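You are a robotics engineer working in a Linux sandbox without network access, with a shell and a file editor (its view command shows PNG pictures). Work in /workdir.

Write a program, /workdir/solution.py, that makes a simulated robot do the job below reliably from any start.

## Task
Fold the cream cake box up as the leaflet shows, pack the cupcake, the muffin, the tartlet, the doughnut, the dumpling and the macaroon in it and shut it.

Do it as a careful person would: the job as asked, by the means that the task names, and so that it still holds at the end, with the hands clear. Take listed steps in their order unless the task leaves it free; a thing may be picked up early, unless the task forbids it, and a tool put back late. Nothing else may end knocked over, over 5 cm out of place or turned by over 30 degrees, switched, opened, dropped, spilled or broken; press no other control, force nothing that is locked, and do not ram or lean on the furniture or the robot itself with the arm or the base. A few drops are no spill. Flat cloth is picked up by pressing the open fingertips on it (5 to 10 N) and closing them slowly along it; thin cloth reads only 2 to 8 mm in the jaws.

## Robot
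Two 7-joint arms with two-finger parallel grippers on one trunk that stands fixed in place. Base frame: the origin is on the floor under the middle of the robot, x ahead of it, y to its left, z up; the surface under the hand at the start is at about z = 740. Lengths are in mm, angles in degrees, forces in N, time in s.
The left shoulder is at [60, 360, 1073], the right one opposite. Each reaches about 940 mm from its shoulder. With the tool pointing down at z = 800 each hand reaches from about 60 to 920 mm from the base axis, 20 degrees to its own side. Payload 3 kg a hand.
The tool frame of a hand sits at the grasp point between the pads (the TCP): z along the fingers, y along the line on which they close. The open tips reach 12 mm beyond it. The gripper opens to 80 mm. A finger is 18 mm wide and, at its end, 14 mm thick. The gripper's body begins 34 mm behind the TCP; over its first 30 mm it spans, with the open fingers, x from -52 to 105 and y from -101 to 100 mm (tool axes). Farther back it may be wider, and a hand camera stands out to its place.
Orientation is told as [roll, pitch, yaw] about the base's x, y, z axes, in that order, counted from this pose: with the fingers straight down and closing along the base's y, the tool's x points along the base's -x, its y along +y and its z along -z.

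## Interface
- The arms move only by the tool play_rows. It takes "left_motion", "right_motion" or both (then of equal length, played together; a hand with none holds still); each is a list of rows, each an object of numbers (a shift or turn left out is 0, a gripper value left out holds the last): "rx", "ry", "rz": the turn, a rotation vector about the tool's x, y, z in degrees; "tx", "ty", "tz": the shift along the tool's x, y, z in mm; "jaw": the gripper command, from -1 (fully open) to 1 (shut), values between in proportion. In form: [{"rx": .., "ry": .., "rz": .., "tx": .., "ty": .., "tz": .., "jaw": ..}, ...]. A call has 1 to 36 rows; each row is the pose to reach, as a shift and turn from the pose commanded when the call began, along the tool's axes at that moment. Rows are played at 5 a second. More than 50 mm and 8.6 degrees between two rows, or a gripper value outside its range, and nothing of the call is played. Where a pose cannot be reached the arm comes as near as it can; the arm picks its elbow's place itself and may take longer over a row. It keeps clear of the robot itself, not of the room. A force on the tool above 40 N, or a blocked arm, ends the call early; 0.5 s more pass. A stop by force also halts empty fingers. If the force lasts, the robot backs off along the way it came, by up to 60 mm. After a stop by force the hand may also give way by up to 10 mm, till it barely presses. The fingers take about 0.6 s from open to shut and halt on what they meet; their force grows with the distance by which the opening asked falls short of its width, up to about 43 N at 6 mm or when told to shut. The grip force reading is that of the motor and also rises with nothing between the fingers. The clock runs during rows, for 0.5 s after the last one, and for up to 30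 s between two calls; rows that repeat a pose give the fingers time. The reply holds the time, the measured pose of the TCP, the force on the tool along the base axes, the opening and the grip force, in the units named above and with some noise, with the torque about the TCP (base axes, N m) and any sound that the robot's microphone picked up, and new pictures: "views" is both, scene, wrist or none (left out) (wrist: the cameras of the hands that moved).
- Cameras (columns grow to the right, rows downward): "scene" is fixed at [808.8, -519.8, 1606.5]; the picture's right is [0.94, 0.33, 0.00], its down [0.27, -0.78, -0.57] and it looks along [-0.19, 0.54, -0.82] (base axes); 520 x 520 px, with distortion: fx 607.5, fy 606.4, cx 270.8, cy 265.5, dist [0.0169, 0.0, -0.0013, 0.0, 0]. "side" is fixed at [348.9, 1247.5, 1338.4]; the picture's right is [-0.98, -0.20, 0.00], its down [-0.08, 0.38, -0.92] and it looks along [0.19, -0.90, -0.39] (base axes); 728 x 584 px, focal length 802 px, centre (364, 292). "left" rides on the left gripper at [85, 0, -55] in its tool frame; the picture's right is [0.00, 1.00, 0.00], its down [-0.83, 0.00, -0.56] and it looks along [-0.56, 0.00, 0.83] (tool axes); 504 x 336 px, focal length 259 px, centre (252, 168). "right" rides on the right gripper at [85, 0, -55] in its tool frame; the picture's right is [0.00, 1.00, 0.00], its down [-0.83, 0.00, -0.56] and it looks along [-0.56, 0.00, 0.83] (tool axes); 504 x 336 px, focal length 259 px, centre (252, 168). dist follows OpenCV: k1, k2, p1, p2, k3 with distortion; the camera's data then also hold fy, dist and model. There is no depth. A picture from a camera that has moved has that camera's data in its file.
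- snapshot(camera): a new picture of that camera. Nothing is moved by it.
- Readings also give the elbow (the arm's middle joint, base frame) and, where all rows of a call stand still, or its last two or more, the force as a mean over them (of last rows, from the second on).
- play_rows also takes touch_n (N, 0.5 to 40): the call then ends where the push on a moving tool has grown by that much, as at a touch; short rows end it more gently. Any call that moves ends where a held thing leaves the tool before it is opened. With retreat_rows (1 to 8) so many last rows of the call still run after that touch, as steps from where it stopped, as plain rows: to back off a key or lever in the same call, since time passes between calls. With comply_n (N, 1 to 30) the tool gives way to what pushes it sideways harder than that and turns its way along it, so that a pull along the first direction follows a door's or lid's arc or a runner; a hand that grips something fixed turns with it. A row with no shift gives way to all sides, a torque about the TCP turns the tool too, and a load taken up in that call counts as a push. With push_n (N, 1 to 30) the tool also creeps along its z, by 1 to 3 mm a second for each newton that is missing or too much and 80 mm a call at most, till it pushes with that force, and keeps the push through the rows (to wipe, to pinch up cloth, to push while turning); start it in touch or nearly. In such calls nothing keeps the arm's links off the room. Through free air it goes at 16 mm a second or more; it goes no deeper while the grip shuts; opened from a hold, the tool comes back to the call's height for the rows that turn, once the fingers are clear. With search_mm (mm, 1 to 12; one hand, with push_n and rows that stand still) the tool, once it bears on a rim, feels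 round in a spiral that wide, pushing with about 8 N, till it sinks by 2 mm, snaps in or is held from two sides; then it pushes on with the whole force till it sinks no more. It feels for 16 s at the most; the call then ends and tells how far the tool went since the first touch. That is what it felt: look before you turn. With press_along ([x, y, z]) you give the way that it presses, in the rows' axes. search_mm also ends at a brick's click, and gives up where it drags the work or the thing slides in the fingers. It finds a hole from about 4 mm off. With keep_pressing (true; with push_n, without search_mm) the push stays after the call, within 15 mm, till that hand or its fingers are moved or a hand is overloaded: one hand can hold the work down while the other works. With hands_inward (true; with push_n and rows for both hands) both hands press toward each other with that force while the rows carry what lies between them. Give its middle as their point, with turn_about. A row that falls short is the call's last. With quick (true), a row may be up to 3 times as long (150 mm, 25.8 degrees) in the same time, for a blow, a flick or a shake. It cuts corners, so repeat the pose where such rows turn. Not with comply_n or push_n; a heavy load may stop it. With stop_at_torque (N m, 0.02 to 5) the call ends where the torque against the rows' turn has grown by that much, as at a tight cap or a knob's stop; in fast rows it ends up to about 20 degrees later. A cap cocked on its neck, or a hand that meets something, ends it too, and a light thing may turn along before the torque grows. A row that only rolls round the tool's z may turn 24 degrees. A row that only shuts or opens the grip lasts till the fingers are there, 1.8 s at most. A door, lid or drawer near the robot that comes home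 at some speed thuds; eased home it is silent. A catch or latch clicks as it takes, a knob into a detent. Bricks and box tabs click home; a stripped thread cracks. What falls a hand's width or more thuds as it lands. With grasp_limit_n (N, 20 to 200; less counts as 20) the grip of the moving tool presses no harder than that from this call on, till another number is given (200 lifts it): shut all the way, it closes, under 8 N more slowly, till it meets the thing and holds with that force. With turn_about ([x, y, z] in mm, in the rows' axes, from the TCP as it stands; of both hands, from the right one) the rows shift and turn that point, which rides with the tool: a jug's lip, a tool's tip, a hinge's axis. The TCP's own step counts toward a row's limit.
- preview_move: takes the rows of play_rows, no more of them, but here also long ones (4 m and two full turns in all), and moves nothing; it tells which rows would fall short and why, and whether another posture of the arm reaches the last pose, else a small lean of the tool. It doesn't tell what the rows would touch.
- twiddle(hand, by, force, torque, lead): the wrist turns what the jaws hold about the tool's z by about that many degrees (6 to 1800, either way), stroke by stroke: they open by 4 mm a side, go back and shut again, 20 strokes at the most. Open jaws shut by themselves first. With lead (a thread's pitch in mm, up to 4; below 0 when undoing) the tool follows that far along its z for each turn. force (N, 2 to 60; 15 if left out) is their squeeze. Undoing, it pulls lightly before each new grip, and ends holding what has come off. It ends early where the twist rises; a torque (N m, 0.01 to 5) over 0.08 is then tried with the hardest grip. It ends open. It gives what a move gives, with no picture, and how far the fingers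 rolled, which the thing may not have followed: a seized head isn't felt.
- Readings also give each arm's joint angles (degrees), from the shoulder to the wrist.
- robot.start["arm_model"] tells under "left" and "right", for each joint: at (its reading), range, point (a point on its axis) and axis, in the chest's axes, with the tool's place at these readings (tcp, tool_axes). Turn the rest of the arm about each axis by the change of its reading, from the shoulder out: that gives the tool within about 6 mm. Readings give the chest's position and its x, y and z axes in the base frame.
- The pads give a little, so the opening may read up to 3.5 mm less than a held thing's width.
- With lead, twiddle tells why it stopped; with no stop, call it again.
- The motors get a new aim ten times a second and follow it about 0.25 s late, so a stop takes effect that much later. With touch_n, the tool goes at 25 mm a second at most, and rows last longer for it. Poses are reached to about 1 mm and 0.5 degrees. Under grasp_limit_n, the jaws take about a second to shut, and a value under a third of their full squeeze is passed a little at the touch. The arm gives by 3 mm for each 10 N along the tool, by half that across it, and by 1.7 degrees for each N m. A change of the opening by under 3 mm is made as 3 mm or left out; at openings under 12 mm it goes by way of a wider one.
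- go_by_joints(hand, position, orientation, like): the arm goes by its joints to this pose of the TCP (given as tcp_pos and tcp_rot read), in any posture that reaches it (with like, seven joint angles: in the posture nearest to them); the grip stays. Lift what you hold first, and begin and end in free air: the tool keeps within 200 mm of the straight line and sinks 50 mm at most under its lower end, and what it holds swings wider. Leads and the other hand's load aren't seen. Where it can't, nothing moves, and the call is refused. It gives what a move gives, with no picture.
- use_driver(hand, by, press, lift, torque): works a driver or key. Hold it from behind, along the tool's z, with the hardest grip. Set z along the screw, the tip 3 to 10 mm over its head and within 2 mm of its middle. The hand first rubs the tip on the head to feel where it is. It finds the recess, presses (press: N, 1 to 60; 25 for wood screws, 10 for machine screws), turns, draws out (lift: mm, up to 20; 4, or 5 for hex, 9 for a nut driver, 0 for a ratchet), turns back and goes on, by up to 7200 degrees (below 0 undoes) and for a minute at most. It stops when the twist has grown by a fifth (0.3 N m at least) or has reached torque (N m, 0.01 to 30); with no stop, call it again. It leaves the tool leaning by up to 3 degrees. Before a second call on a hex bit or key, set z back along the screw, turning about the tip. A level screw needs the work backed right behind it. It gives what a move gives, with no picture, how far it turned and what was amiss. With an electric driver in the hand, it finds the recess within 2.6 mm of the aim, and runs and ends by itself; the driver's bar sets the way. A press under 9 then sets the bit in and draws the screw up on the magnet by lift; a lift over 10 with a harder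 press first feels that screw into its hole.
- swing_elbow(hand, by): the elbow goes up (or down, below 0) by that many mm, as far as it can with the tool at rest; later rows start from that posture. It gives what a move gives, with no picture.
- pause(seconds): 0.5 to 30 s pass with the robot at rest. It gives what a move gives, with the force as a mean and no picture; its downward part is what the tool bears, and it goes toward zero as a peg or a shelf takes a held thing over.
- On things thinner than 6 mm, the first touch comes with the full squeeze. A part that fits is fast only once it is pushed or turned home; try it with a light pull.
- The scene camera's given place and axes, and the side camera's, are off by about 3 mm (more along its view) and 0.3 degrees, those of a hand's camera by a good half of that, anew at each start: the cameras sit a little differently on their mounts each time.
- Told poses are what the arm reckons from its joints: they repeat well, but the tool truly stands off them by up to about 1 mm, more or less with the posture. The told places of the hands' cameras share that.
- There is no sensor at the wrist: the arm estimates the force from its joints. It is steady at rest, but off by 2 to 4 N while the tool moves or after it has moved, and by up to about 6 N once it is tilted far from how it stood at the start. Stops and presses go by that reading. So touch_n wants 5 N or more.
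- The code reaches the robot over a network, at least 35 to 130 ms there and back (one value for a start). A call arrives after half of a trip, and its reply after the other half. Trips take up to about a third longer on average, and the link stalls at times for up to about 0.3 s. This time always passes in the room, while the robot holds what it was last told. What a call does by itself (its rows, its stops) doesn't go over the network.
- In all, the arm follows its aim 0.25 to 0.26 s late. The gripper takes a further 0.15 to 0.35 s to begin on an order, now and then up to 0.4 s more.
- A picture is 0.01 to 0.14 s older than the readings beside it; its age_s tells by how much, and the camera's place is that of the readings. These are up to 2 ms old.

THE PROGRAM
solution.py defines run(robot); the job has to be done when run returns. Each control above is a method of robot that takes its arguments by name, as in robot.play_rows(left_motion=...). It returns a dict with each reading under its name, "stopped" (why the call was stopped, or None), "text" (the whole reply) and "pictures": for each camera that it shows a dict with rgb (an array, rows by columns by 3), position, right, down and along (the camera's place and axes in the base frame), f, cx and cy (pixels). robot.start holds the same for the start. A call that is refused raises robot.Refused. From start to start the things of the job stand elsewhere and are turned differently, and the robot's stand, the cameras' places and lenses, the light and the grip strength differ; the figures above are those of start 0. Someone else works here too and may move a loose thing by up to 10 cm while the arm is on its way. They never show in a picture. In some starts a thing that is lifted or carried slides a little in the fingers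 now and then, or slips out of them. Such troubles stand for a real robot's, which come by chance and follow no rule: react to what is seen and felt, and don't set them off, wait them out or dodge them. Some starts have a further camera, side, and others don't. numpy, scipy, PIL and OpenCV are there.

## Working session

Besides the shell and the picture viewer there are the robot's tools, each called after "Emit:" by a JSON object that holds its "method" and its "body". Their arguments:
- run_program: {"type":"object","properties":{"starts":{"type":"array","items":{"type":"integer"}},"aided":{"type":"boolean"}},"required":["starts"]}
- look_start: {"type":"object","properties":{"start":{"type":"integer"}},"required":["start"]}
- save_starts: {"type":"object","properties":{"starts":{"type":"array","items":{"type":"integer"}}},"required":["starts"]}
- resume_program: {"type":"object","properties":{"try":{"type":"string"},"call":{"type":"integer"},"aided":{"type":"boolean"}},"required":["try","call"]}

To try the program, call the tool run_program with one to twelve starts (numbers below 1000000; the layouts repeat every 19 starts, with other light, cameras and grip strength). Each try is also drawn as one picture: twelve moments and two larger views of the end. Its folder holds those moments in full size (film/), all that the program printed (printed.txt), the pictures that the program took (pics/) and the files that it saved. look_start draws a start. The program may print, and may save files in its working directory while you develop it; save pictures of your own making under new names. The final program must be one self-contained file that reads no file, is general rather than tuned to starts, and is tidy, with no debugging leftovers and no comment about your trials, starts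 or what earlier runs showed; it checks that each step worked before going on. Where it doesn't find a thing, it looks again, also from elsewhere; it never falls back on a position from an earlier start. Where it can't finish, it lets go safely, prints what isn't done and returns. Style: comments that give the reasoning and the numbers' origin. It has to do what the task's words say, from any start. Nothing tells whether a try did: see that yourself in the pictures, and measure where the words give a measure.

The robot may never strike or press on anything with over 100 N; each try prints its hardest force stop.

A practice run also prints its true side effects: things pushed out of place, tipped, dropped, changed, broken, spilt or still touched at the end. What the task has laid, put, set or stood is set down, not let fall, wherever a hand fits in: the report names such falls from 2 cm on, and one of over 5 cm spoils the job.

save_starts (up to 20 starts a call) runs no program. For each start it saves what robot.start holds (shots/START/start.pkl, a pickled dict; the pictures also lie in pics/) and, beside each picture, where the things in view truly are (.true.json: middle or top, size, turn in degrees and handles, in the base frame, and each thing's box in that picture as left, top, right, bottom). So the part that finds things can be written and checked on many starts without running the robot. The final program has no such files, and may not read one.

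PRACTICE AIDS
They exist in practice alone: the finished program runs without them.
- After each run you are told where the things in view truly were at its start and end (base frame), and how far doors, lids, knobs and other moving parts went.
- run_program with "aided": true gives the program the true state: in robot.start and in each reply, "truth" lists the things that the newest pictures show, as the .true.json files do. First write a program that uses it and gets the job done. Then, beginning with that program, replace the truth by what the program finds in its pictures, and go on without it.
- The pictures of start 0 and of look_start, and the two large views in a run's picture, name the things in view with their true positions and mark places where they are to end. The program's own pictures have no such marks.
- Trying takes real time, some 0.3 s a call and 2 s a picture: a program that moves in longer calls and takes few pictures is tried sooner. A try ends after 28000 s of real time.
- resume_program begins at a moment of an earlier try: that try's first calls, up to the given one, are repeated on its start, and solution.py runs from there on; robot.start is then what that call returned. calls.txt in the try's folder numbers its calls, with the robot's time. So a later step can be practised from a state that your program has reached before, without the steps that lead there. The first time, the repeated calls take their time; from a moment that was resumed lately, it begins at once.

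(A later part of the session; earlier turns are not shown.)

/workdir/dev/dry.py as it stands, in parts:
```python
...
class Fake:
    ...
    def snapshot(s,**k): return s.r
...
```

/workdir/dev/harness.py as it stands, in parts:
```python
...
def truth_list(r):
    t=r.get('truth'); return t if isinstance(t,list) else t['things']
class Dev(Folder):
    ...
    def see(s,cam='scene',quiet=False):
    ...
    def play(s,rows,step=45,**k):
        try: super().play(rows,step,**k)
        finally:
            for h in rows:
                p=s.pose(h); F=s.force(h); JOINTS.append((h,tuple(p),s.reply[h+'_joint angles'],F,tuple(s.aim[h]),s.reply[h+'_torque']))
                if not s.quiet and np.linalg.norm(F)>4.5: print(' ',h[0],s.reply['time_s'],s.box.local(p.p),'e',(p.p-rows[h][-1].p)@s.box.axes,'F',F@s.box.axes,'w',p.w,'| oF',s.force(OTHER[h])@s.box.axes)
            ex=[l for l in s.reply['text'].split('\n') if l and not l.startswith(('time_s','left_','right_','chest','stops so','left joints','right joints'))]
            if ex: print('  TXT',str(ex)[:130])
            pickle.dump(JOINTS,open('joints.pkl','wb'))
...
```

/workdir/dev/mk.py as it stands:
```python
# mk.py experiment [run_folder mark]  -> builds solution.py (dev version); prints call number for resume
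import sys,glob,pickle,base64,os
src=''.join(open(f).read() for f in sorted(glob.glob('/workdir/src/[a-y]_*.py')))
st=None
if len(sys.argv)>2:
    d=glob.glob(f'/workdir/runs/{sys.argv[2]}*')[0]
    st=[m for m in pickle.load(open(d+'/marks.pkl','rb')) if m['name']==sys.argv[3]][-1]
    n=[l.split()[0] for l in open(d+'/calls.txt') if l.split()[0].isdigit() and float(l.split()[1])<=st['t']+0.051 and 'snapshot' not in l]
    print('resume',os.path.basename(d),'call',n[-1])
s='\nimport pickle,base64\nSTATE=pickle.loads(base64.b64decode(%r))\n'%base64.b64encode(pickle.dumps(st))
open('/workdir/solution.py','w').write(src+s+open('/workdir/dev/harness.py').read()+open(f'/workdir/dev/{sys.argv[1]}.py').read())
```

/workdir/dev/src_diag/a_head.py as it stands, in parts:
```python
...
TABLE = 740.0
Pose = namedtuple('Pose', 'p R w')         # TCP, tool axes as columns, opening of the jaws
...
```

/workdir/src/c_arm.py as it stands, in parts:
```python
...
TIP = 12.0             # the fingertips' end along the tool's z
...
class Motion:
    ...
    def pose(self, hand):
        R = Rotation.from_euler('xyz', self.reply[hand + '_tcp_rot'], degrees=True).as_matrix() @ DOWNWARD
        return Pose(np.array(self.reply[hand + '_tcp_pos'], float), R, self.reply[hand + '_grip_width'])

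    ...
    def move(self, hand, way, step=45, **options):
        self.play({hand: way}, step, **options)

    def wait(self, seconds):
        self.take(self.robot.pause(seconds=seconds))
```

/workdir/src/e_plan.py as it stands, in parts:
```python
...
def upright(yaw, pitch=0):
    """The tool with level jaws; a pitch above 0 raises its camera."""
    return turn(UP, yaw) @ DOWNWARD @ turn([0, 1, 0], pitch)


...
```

Emit:
{"method": "run_program", "body": {"starts": [0], "aided": true}}

```text
start 0: the program ran to its end; ended at 109 s after 61 calls; force stops 0; side effects: none; picture: runs/080_start0/film.png
truly, at the start (base frame, mm): cream cake box middle [572.0, 117.0, 741.0], turned 1.0 degrees; cupcake middle [590.0, -228.0, 754.0], turned -3.0 degrees; cream cake box inside top [572.0, 119.0, 743.0], turned 1.0 degrees; muffin middle [720.0, -254.0, 755.0], turned -153.0 degrees; tartlet middle [611.0, -96.0, 752.0], turned 5.0 degrees; doughnut middle [448.0, -168.0, 754.0], turned 89.0 degrees; dumpling middle [528.0, -154.0, 755.0], turned -11.0 degrees; macaroon middle [733.0, -76.0, 755.0], turned 81.0 degrees; cream cake box left side middle [452.0, 115.0, 741.0], turned to 0.0 degrees (shut 90.0, open 0.0); cream cake box back wall middle [570.0, 215.0, 741.0], turned to -0.0 degrees (shut 90.0, open 0.0); cream cake box left back ear middle [450.0, 212.0, 741.0], turned to 0.0 degrees (shut 90.0, open 0.0); cream cake box front wall middle [574.0, 19.0, 741.0], turned to -0.0 degrees (shut 90.0, open 0.0); cream cake box left front ear middle [454.0, 14.0, 741.0], turned to -0.0 degrees (shut 90.0, open 0.0); cream cake box lid middle [569.0, 308.0, 741.0], turned to 0.0 degrees (shut 90.0, open 0.0); cream cake box left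 lid wing middle [458.0, 309.0, 741.0], turned to 0.0 degrees (shut 90.0, open 0.0); cream cake box wall top middle [575.0, -6.0, 741.0], turned to -0.0 degrees (shut 90.0, open 0.0)
truly, at the end (base frame, mm): cream cake box middle [572.0, 117.0, 741.0], turned 1.0 degrees; cupcake middle [590.0, -228.0, 754.0], turned -3.0 degrees; cream cake box inside top [572.0, 119.0, 743.0], turned 1.0 degrees; muffin middle [720.0, -254.0, 755.0], turned -150.0 degrees; tartlet middle [611.0, -96.0, 752.0], turned 5.0 degrees; doughnut middle [448.0, -168.0, 754.0], turned 89.0 degrees; dumpling middle [529.0, -153.0, 755.0], turned -11.0 degrees; macaroon middle [733.0, -76.0, 755.0], turned 81.0 degrees; cream cake box right front ear middle [695.0, 19.0, 741.0], turned to -0.0 degrees (shut 90.0, open 0.0); cream cake box inner wall middle [575.0, -31.0, 741.0], turned to 0.0 degrees (shut 90.0, open 0.0); cream cake box wall top middle [575.0, -6.0, 741.0], turned to -0.0 degrees (shut 90.0, open 0.0); cream cake box front wall middle [574.0, 19.0, 741.0], turned to -0.0 degrees (shut 90.0, open 0.0); cream cake box right side middle [693.0, 119.0, 741.0], turned to 0.0 degrees (shut 90.0, open 0.0); cream cake box left front ear middle [454.0, 14.0, 741.0], turned to -0.0 degrees (shut 90.0, open 0.0); cream cake box right back ear middle [691.0, 217.0, 741.0], turned to 0.0 degrees (shut 90.0, open 0.0); cream cake box left side middle [452.0, 115.0, 741.0], turned to 0.0 degrees (shut 90.0, open 0.0)
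truly, parts that move: cream cake box left side turns from 90 (shut) to 0 (open) degrees: 0 at the start, 0 to 0 on the way, 0 at the end; cream cake box back wall turns from 90 (shut) to 0 (open) degrees: -0 at the start, -0 to -0 on the way, -0 at the end; cream cake box left back ear turns from 90 (shut) to 0 (open) degrees: 0 at the start, 0 to 0 on the way, 0 at the end; cream cake box front wall turns from 90 (shut) to 0 (open) degrees: -0 at the start, -0 to -0 on the way, -0 at the end; cream cake box left front ear turns from 90 (shut) to 0 (open) degrees: -0 at the start, -0 to -0 on the way, -0 at the end; cream cake box lid turns from 90 (shut) to 0 (open) degrees: 0 at the start, 0 to 0 on the way, 0 at the end; cream cake box left lid wing turns from 90 (shut) to 0 (open) degrees: 0 at the start, 0 to 0 on the way, 0 at the end; cream cake box wall top turns from 90 (shut) to 0 (open) degrees: -0 at the start, -0 to -0 on the way, -0 at the end
   SEE scene {} [[572.0, 117.0, 741.0], 1.0, 0] 10
  TXT ['stopped in row 5 (right hand): the held thing left the tool; the commanded pose is now the measured one']
cupcake 42 (45.1, 0.1) (41.3, 1.2) (41.3, 1.6) [590.0, -228.0, 754.0] [([590.0, -228.0, 768.0], 0)] [ 0.3  0.9 -2.1]
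  TXT ['stopped in row 2 (right hand): the held thing left the tool; the commanded pose is now the measured one']
muffin 40 (44.5, 0.0) (38.1, 3.3) (39.7, 0.6) [720.0, -254.0, 755.0] [([720.0, -254.0, 755.0], 0)] [ 0.3 -0.9 -1.7]
  TXT ['stopped in row 5 (right hand): the held thing left the tool; the commanded pose is now the measured one']
tartlet 42 (45.1, 0.1) (41.3, 1.5) (41.3, 1.0) [611.0, -96.0, 752.0] [([611.0, -96.0, 764.0], 0)] [-0.2 -0.8 -3.2]
  TXT ['stopped in row 5 (right hand): the held thing left the tool; the commanded pose is now the measured one']
doughnut 41 (44.2, 0.1) (40.3, 1.1) (40.3, 1.3) [448.0, -168.0, 754.0] [([449.0, -168.0, 767.0], 0)] [-1.2  1.8 -2.9]
  TXT ['stopped in row 2 (right hand): the held thing left the tool; the commanded pose is now the measured one']
dumpling 42 (45.4, 0.2) (41.0, 2.5) (41.0, 2.1) [528.0, -154.0, 755.0] [([528.0, -153.0, 768.0], 0)] [-0.6 -0.1 -4. ]
macaroon 43 (45.8, 0.1) (43.5, 2.8) (43.5, 2.7) [733.0, -76.0, 755.0] [([733.0, -75.0, 768.0], 0)] [ 0.  -0.4 -2.4]
```

```bash
cd /workdir && cat > dev/x21.py <<'E'
def run(robot):
    d=Dev(robot); d.see(); d.quiet=True; h='right'
    def mv(*a):
        s=''
        try: d.move(*a)
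        except Setback as e: s='!'
        return f"{d.pose(h).w}/{d.reply[h+'_grip_force']}{s}"
    for (name,c),W in zip(list(d.food.items()),((39,),(39,),(36,),(36,),(43,39.5,36),(43,39.5,36,32.5))):
        R=upright(-45); P=lambda z,w: Pose(np.array([c[0],c[1],TABLE+z+TIP]),R,w)
        mv(h,[P(60,60)]*3)
        mv(h,[P(9,54)]*3,15); log=[]
        for w in W:
            log+=[mv(h,[P(9,w)]),mv(h,[P(9,w)]*5),'|']
        log+=[mv(h,[P(22,w)]*3,5)]; d.wait(3); L=truth_list(robot.snapshot(camera=h))
        print(name,W,*log,(d.pose(h).w,d.reply[h+'_grip_force']),c[2],[(t['centre'][2],t['size']) for t in L if t['name']==name])
        mv(h,[P(9,w)]*2,5); mv(h,[P(9,58)]*4); mv(h,[P(60,58)],25); d.see(h)
E
sed -i "s/if ex: print('  TXT'/if ex and 'held thing' not in str(ex): print('  TXT'/" dev/harness.py; python3 dev/mk.py x21
```

```text
(no output)
```

Emit:
{"method": "run_program", "body": {"starts": [0], "aided": true}}

```text
start 0: the program ran to its end; ended at 115 s after 77 calls; force stops 0; side effects: order cake broken; order cake broken; order cake broken; order cake broken; order cake broken; picture: runs/081_start0/film.png
truly, at the start (base frame, mm): cream cake box middle [572.0, 117.0, 741.0], turned 1.0 degrees; cupcake middle [590.0, -228.0, 754.0], turned -3.0 degrees; cream cake box inside top [572.0, 119.0, 743.0], turned 1.0 degrees; muffin middle [720.0, -254.0, 755.0], turned -153.0 degrees; tartlet middle [611.0, -96.0, 752.0], turned 5.0 degrees; doughnut middle [448.0, -168.0, 754.0], turned 89.0 degrees; dumpling middle [528.0, -154.0, 755.0], turned -11.0 degrees; macaroon middle [733.0, -76.0, 755.0], turned 81.0 degrees; cream cake box left side middle [452.0, 115.0, 741.0], turned to 0.0 degrees (shut 90.0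, open 0.0); cream cake box back wall middle [570.0, 215.0, 741.0], turned to -0.0 degrees (shut 90.0, open 0.0); cream cake box left back ear middle [450.0, 212.0, 741.0], turned to 0.0 degrees (shut 90.0, open 0.0); cream cake box front wall middle [574.0, 19.0, 741.0], turned to -0.0 degrees (shut 90.0, open 0.0); cream cake box left front ear middle [454.0, 14.0, 741.0], turned to -0.0 degrees (shut 90.0, open 0.0); cream cake box lid middle [569.0, 308.0, 741.0], turned to 0.0 degrees (shut 90.0, open 0.0); cream cake box left lid wing middle [458.0, 309.0, 741.0], turned to 0.0 degrees (shut 90.0, open 0.0); cream cake box wall top middle [575.0, -6.0, 741.0], turned to -0.0 degrees (shut 90.0, open 0.0)
truly, at the end (base frame, mm): cream cake box middle [572.0, 117.0, 741.0], turned 1.0 degrees; cupcake middle [589.0, -227.0, 754.0], turned -2.0 degrees; cream cake box inside top [572.0, 119.0, 743.0], turned 1.0 degrees; muffin middle [720.0, -254.0, 755.0], turned -150.0 degrees; tartlet middle [612.0, -96.0, 752.0], turned 0.0 degrees; doughnut middle [448.0, -167.0, 754.0], turned 89.0 degrees; dumpling middle [528.0, -153.0, 755.0], turned -11.0 degrees; macaroon middle [733.0, -76.0, 755.0], turned 81.0 degrees; cream cake box right front ear middle [695.0, 19.0, 741.0], turned to -0.0 degrees (shut 90.0, open 0.0); cream cake box inner wall middle [575.0, -31.0, 741.0], turned to 0.0 degrees (shut 90.0, open 0.0); cream cake box wall top middle [575.0, -6.0, 741.0], turned to -0.0 degrees (shut 90.0, open 0.0); cream cake box front wall middle [574.0, 19.0, 741.0], turned to -0.0 degrees (shut 90.0, open 0.0); cream cake box right side middle [693.0, 119.0, 741.0], turned to 0.0 degrees (shut 90.0, open 0.0); cream cake box left front ear middle [454.0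, 14.0, 741.0], turned to -0.0 degrees (shut 90.0, open 0.0); cream cake box right back ear middle [691.0, 217.0, 741.0], turned to 0.0 degrees (shut 90.0, open 0.0); cream cake box left side middle [452.0, 115.0, 741.0], turned to 0.0 degrees (shut 90.0, open 0.0)
truly, parts that move: cream cake box left side turns from 90 (shut) to 0 (open) degrees: 0 at the start, 0 to 0 on the way, 0 at the end; cream cake box back wall turns from 90 (shut) to 0 (open) degrees: -0 at the start, -0 to -0 on the way, -0 at the end; cream cake box left back ear turns from 90 (shut) to 0 (open) degrees: 0 at the start, 0 to 0 on the way, 0 at the end; cream cake box front wall turns from 90 (shut) to 0 (open) degrees: -0 at the start, -0 to -0 on the way, -0 at the end; cream cake box left front ear turns from 90 (shut) to 0 (open) degrees: -0 at the start, -0 to -0 on the way, -0 at the end; cream cake box lid turns from 90 (shut) to 0 (open) degrees: 0 at the start, 0 to 0 on the way, 0 at the end; cream cake box left lid wing turns from 90 (shut) to 0 (open) degrees: 0 at the start, 0 to 0 on the way, 0 at the end; cream cake box wall top turns from 90 (shut) to 0 (open) degrees: -0 at the start, -0 to -0 on the way, -0 at the end
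   SEE scene {} [[572.0, 117.0, 741.0], 1.0, 0] 10
cupcake (39,) 33.3/16.7! 39.4/0.7 | 39.4/1.4 (39.4, 1.1) 754.0 [(767.0, [46.0, 46.0, 29.0])]
muffin (39,) 32.3/12.9! 39.0/0.0 | 39.0/0.0 (39.4, 0.1) 755.0 [(755.0, [46.0, 46.0, 30.0])]
tartlet (36,) 36.2/6.6 29.4/13.5! | 36.2/0.8 (36.2, 0.5) 752.0 [(752.0, [46.0, 46.0, 24.0])]
doughnut (36,) 36.8/3.2 36.8/3.6 | 36.8/3.7 (36.8, 3.3) 754.0 [(767.0, [46.0, 46.0, 29.0])]
dumpling (43, 39.5, 36) 42.9/1.1 42.9/0.7! | 33.0/14.1! 39.4/1.4 | 29.8/16.3! 36.5/1.2 | 36.5/1.2 (36.5, 1.6) 755.0 [(768.0, [46.0, 46.0, 31.0])]
macaroon (43, 39.5, 36, 32.5) 42.9/4.8! 42.9/4.6 | 41.0/14.4 41.0/14.1 | 38.4/18.4 38.4/18.4 | 35.2/18.5 35.2/19.1 | 35.2/19.1 (35.2, 19.1) 755.0 [(768.0, [46.0, 46.0, 31.0])]
```

```bash
cd /workdir && cat > dev/t.py <<'E'
import cv2,numpy as np,glob
def tone(f):
    im=cv2.imread(f); x=np.log(cv2.GaussianBlur(im.astype(np.float32),(0,0),0.8)+2); r=x[...,1]-x[...,2]; b=x[...,1]-x[...,0]
    g=(r+b>0.36)&(r>0.05)&(x[...,1]>3.2); return im,r,b,np.median(r[g]),np.median(b[g]),g
out=[]
for f in ['shots/3/pics/000_left.png','shots/13/pics/000_right.png','shots/7/pics/000_left.png','shots/16/pics/000_right.png','shots/9/pics/000_right.png','shots/13/pics/000_left.png','runs/037_start0/pics/123_left.png','runs/046_start0/pics/280_right.png','runs/078_start0/pics/541_right.png']:
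    im,r,b,rt,bt,g=tone(f); print(f,round(rt,2),round(bt,2),np.percentile(r[g],[2,98]).round(2))
    m=(r>rt-0.17)&(b<bt+0.4)
    o=im.copy(); o[m]=o[m]*0.5+np.array([128,0,0]); out.append(o)
cv2.imwrite('dev/a.png',np.vstack([np.hstack(out[i:i+3]) for i in(0,3,6)]))
E
python3 dev/t.py
```

```text
shots/3/pics/000_left.png 0.25 0.17 [0.22 0.27]
shots/13/pics/000_right.png 0.13 0.31 [0.09 0.15]
shots/7/pics/000_left.png 0.28 0.16 [0.25 0.31]
shots/16/pics/000_right.png 0.19 0.3 [0.14 0.23]
shots/9/pics/000_right.png 0.27 0.2 [0.22 0.3 ]
shots/13/pics/000_left.png 0.18 0.31 [0.13 0.2 ]
runs/037_start0/pics/123_left.png 0.21 0.27 [0.13 0.24]
runs/046_start0/pics/280_right.png 0.22 0.25 [0.17 0.25]
runs/078_start0/pics/541_right.png 0.21 0.26 [0.16 0.24]
```

View /workdir/dev/a.png

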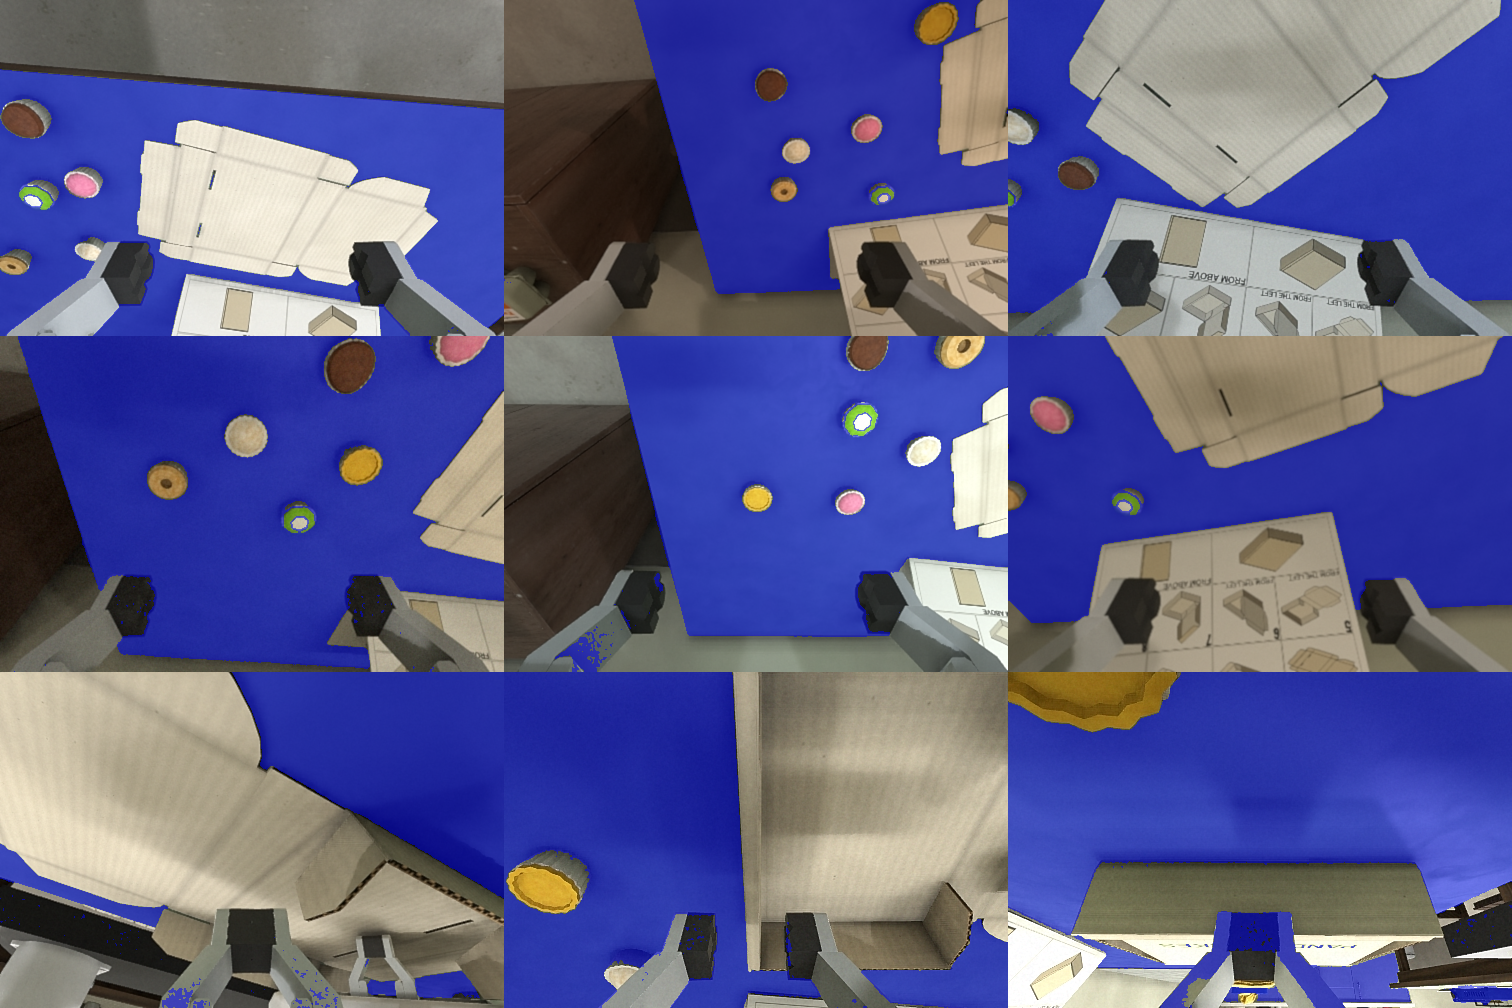

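```bash
cd /workdir && ls src dev && wc -l src/* && cat src/a_head.py src/b_box.py
```

```text
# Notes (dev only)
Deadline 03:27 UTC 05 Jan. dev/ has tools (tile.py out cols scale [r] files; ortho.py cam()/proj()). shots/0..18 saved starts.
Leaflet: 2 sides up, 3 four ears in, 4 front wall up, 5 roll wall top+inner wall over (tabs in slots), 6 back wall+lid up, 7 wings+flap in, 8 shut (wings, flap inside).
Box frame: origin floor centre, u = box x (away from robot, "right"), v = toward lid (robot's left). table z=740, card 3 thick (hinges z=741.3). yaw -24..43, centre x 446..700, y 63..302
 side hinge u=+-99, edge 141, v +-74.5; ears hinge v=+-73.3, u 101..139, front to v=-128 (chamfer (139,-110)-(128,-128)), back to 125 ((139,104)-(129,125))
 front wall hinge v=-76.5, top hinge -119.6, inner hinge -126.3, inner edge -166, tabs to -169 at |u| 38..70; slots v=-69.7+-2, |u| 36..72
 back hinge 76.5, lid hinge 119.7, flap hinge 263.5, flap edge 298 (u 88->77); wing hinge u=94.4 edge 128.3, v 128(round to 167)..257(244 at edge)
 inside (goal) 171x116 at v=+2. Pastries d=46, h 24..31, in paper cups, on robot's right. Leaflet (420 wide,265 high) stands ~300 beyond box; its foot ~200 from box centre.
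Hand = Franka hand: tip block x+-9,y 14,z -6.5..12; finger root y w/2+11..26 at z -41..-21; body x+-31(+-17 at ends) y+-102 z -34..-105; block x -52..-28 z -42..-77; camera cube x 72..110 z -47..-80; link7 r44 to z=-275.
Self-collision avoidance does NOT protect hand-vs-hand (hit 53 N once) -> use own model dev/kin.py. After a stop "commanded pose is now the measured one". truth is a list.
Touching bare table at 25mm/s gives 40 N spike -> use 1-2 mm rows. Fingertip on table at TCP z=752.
Top view (dev/top.py): leaflet can be 45 mm from right side; pastries 10 mm from front tabs or beside right side (start 2); table edge 0-120 mm from left side.
When a row falls short (self-collision margin ~42 mm in my sphere model) commanded pose becomes the reached one.
Exp: closed finger x-face pushing edge 8N + lift => slips (only 3 deg). Blank creeps under one-point hold.
Right arm reach (vertical tool) ~800 from its shoulder (60,-360): often can't reach far/back part of box -> prefer ONE-hand methods.
dev:
a.png
b.png
c.png
crop.py
dry.py
e1.py
e2.py
e3.py
e4.py
e5.py
e6.py
e7.py
exp.py
harness.py
kin.py
lib0.py
mk.py
mk.sh
mont.png
mont.py
ortho.py
over.py
prev.pkl
src_ctx4
src_diag
t.py
tile.py
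top.py
x1.py
x10.py
x11.py
x12.py
x13.py
x14.py
x15.py
x16.py
x17.py
x18.py
x19.py
x2.py
x20.py
x21.py
x3.py
x4.py
x5.py
x6.py
x7.py
x8.py
x9.py

src:
a_head.py
b_box.py
c_arm.py
e_plan.py
f_fold.py
   50 src/a_head.py
   90 src/b_box.py
  228 src/c_arm.py
  155 src/e_plan.py
  208 src/f_fold.py
  731 total
"""Fold the cake box, pack the six pastries and shut the lid."""
import heapq
from collections import namedtuple
from functools import lru_cache
from itertools import islice, permutations, product

import cv2
import numpy as np
from scipy.spatial.transform import Rotation

HANDS = ('left', 'right')
OTHER = {'left': 'right', 'right': 'left'}
UP = np.array([0.0, 0.0, 1.0])
DOWNWARD = np.diag([-1.0, 1.0, -1.0])      # the tool's axes at roll, pitch and yaw 0
TABLE = 740.0

Pose = namedtuple('Pose', 'p R w')         # TCP, tool axes as columns, opening of the jaws


class Setback(Exception):
    """A step has gone wrong; it can be tried again after a fresh look."""


def unit(v):
    v = np.asarray(v, float)
    return v / max(np.linalg.norm(v), 1e-12)


def cos_sin(degrees):
    return np.cos(np.radians(degrees)), np.sin(np.radians(degrees))


def bearing(v):
    return np.degrees(np.arctan2(v[1], v[0]))


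def wrap(degrees):
    return (degrees + 180) % 360 - 180


def turn(axis, degrees):
    x, y, z = unit(axis)
    c, s = cos_sin(degrees)
    K = np.array([[0, -z, y], [z, 0, -x], [-y, x, 0]])
    return np.eye(3) + s * K + (1 - c) * K @ K


def shifted(pose, by):
    return pose._replace(p=pose.p + by)


# ---------------------------------------------------------------------------- the box
# Box frame: the origin is on the table under the middle of the floor, v points to the lid,
# u to the right side (away from the robot), z up. The cut is measured off the flat blank.
CARD = 2.8
Panel = namedtuple('Panel', 'parent hinge out length outline')


def make_panels():
    panels = {}

    def add(name, parent, hinge, out, length, outline):
        panels[name] = Panel(parent, np.r_[hinge, CARD / 2], np.r_[out, 0.0], length, np.array(outline, float))

    def across(half):
        return half + [(-u, v) for u, v in reversed(half)]

    add('floor', None, (0, 0), (0, 1), 0, across([(99, -76.5), (99, 76.5)]))
    add('front wall', 'floor', (0, -76.5), (0, -1), 43.1, across([(99, -119.6), (99, -76.5)]))
    add('wall top', 'front wall', (0, -119.6), (0, -1), 6.7, across([(96, -126.3), (96, -119.6)]))
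    add('inner wall', 'wall top', (0, -126.3), (0, -1), 39.7, across([(93, -166), (93, -126.3)]))
    add('back wall', 'floor', (0, 76.5), (0, 1), 43.2, across([(99, 76.5), (99, 119.7)]))
    add('lid', 'back wall', (0, 119.7), (0, 1), 143.8, across([(94.4, 119.7), (94.4, 263.5)]))
    add('lid flap', 'lid', (0, 263.5), (0, 1), 34.5, across([(88, 263.5), (77, 298)]))
    for side, s in (('left', -1), ('right', 1)):
        def mirror(outline):
            return [(s * u, v) for u, v in outline][::s]
        add(side + ' side', 'floor', (s * 99, 0), (s, 0), 42,
            mirror([(99, -74.5), (141, -74.5), (141, 74.5), (99, 74.5)]))
        add(side + ' front ear', side + ' side', (s * 120, -73.3), (0, -1), 54.7,
            mirror([(101, -73.3), (101, -128), (128, -128), (139, -110), (139, -73.3)]))
        add(side + ' back ear', side + ' side', (s * 120, 73.3), (0, 1), 51.7,
            mirror([(101, 73.3), (139, 73.3), (139, 104), (129, 125), (101, 125)]))
        add(side + ' lid wing', 'lid', (s * 94.4, 205), (s, 0), 33.9,
            mirror([(94.4, 128), (108, 132), (121, 146), (128.3, 167), (128.3, 244), (94.4, 257)]))
    return panels


PANELS = make_panels()


def along_outline(outline, spacing):
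    """Points at about that spacing round a closed outline."""
    return np.vstack([np.linspace(a, b, int(np.linalg.norm(b - a) / spacing) + 1, endpoint=False)
                      for a, b in zip(outline, np.roll(outline, -1, 0))])


class Box:
    """Where the box lies and how far each crease is folded."""

    def __init__(self, x, y, yaw, angles=None):
        self.origin = np.array([x, y, TABLE])
        self.yaw = yaw
        self.axes = turn(UP, yaw)
        self.angles = dict(angles or dict.fromkeys(PANELS, 0.0))

    def bent(self, angles):
        return Box(*self.origin[:2], self.yaw, {**self.angles, **angles})

    def point(self, u, v, z=0.0):
        return self.origin + self.axes @ [u, v, z]

    def heading(self, degrees):
        return self.axes @ [*cos_sin(degrees), 0]

    def local(self, p):
        return (p - self.origin) @ self.axes

    def frame(self, name):
        """Turn and shift that take a panel from the flat blank to the base frame."""
        panel = PANELS[name]
        if panel.parent is None:
            return self.axes, self.origin
        R, t = self.frame(panel.parent)
        fold = turn([panel.out[1], -panel.out[0], 0], self.angles[name])
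        return R @ fold, t + R @ (panel.hinge - fold @ panel.hinge)

    def crease(self, name):
        """A crease's middle, the way in which its panel points when flat, and the way in which it folds."""
        panel = PANELS[name]
        R, t = self.frame(panel.parent)
        return R @ panel.hinge + t, R @ panel.out, R[:, 2]

    def place(self, name, flat, z=CARD / 2):
        R, t = self.frame(name)
        return np.c_[flat, np.full(len(flat), z)] @ R.T + t

    def rim(self, spacing=10):
        return np.vstack([self.place(name, along_outline(panel.outline, spacing)) for name, panel in PANELS.items()])
```

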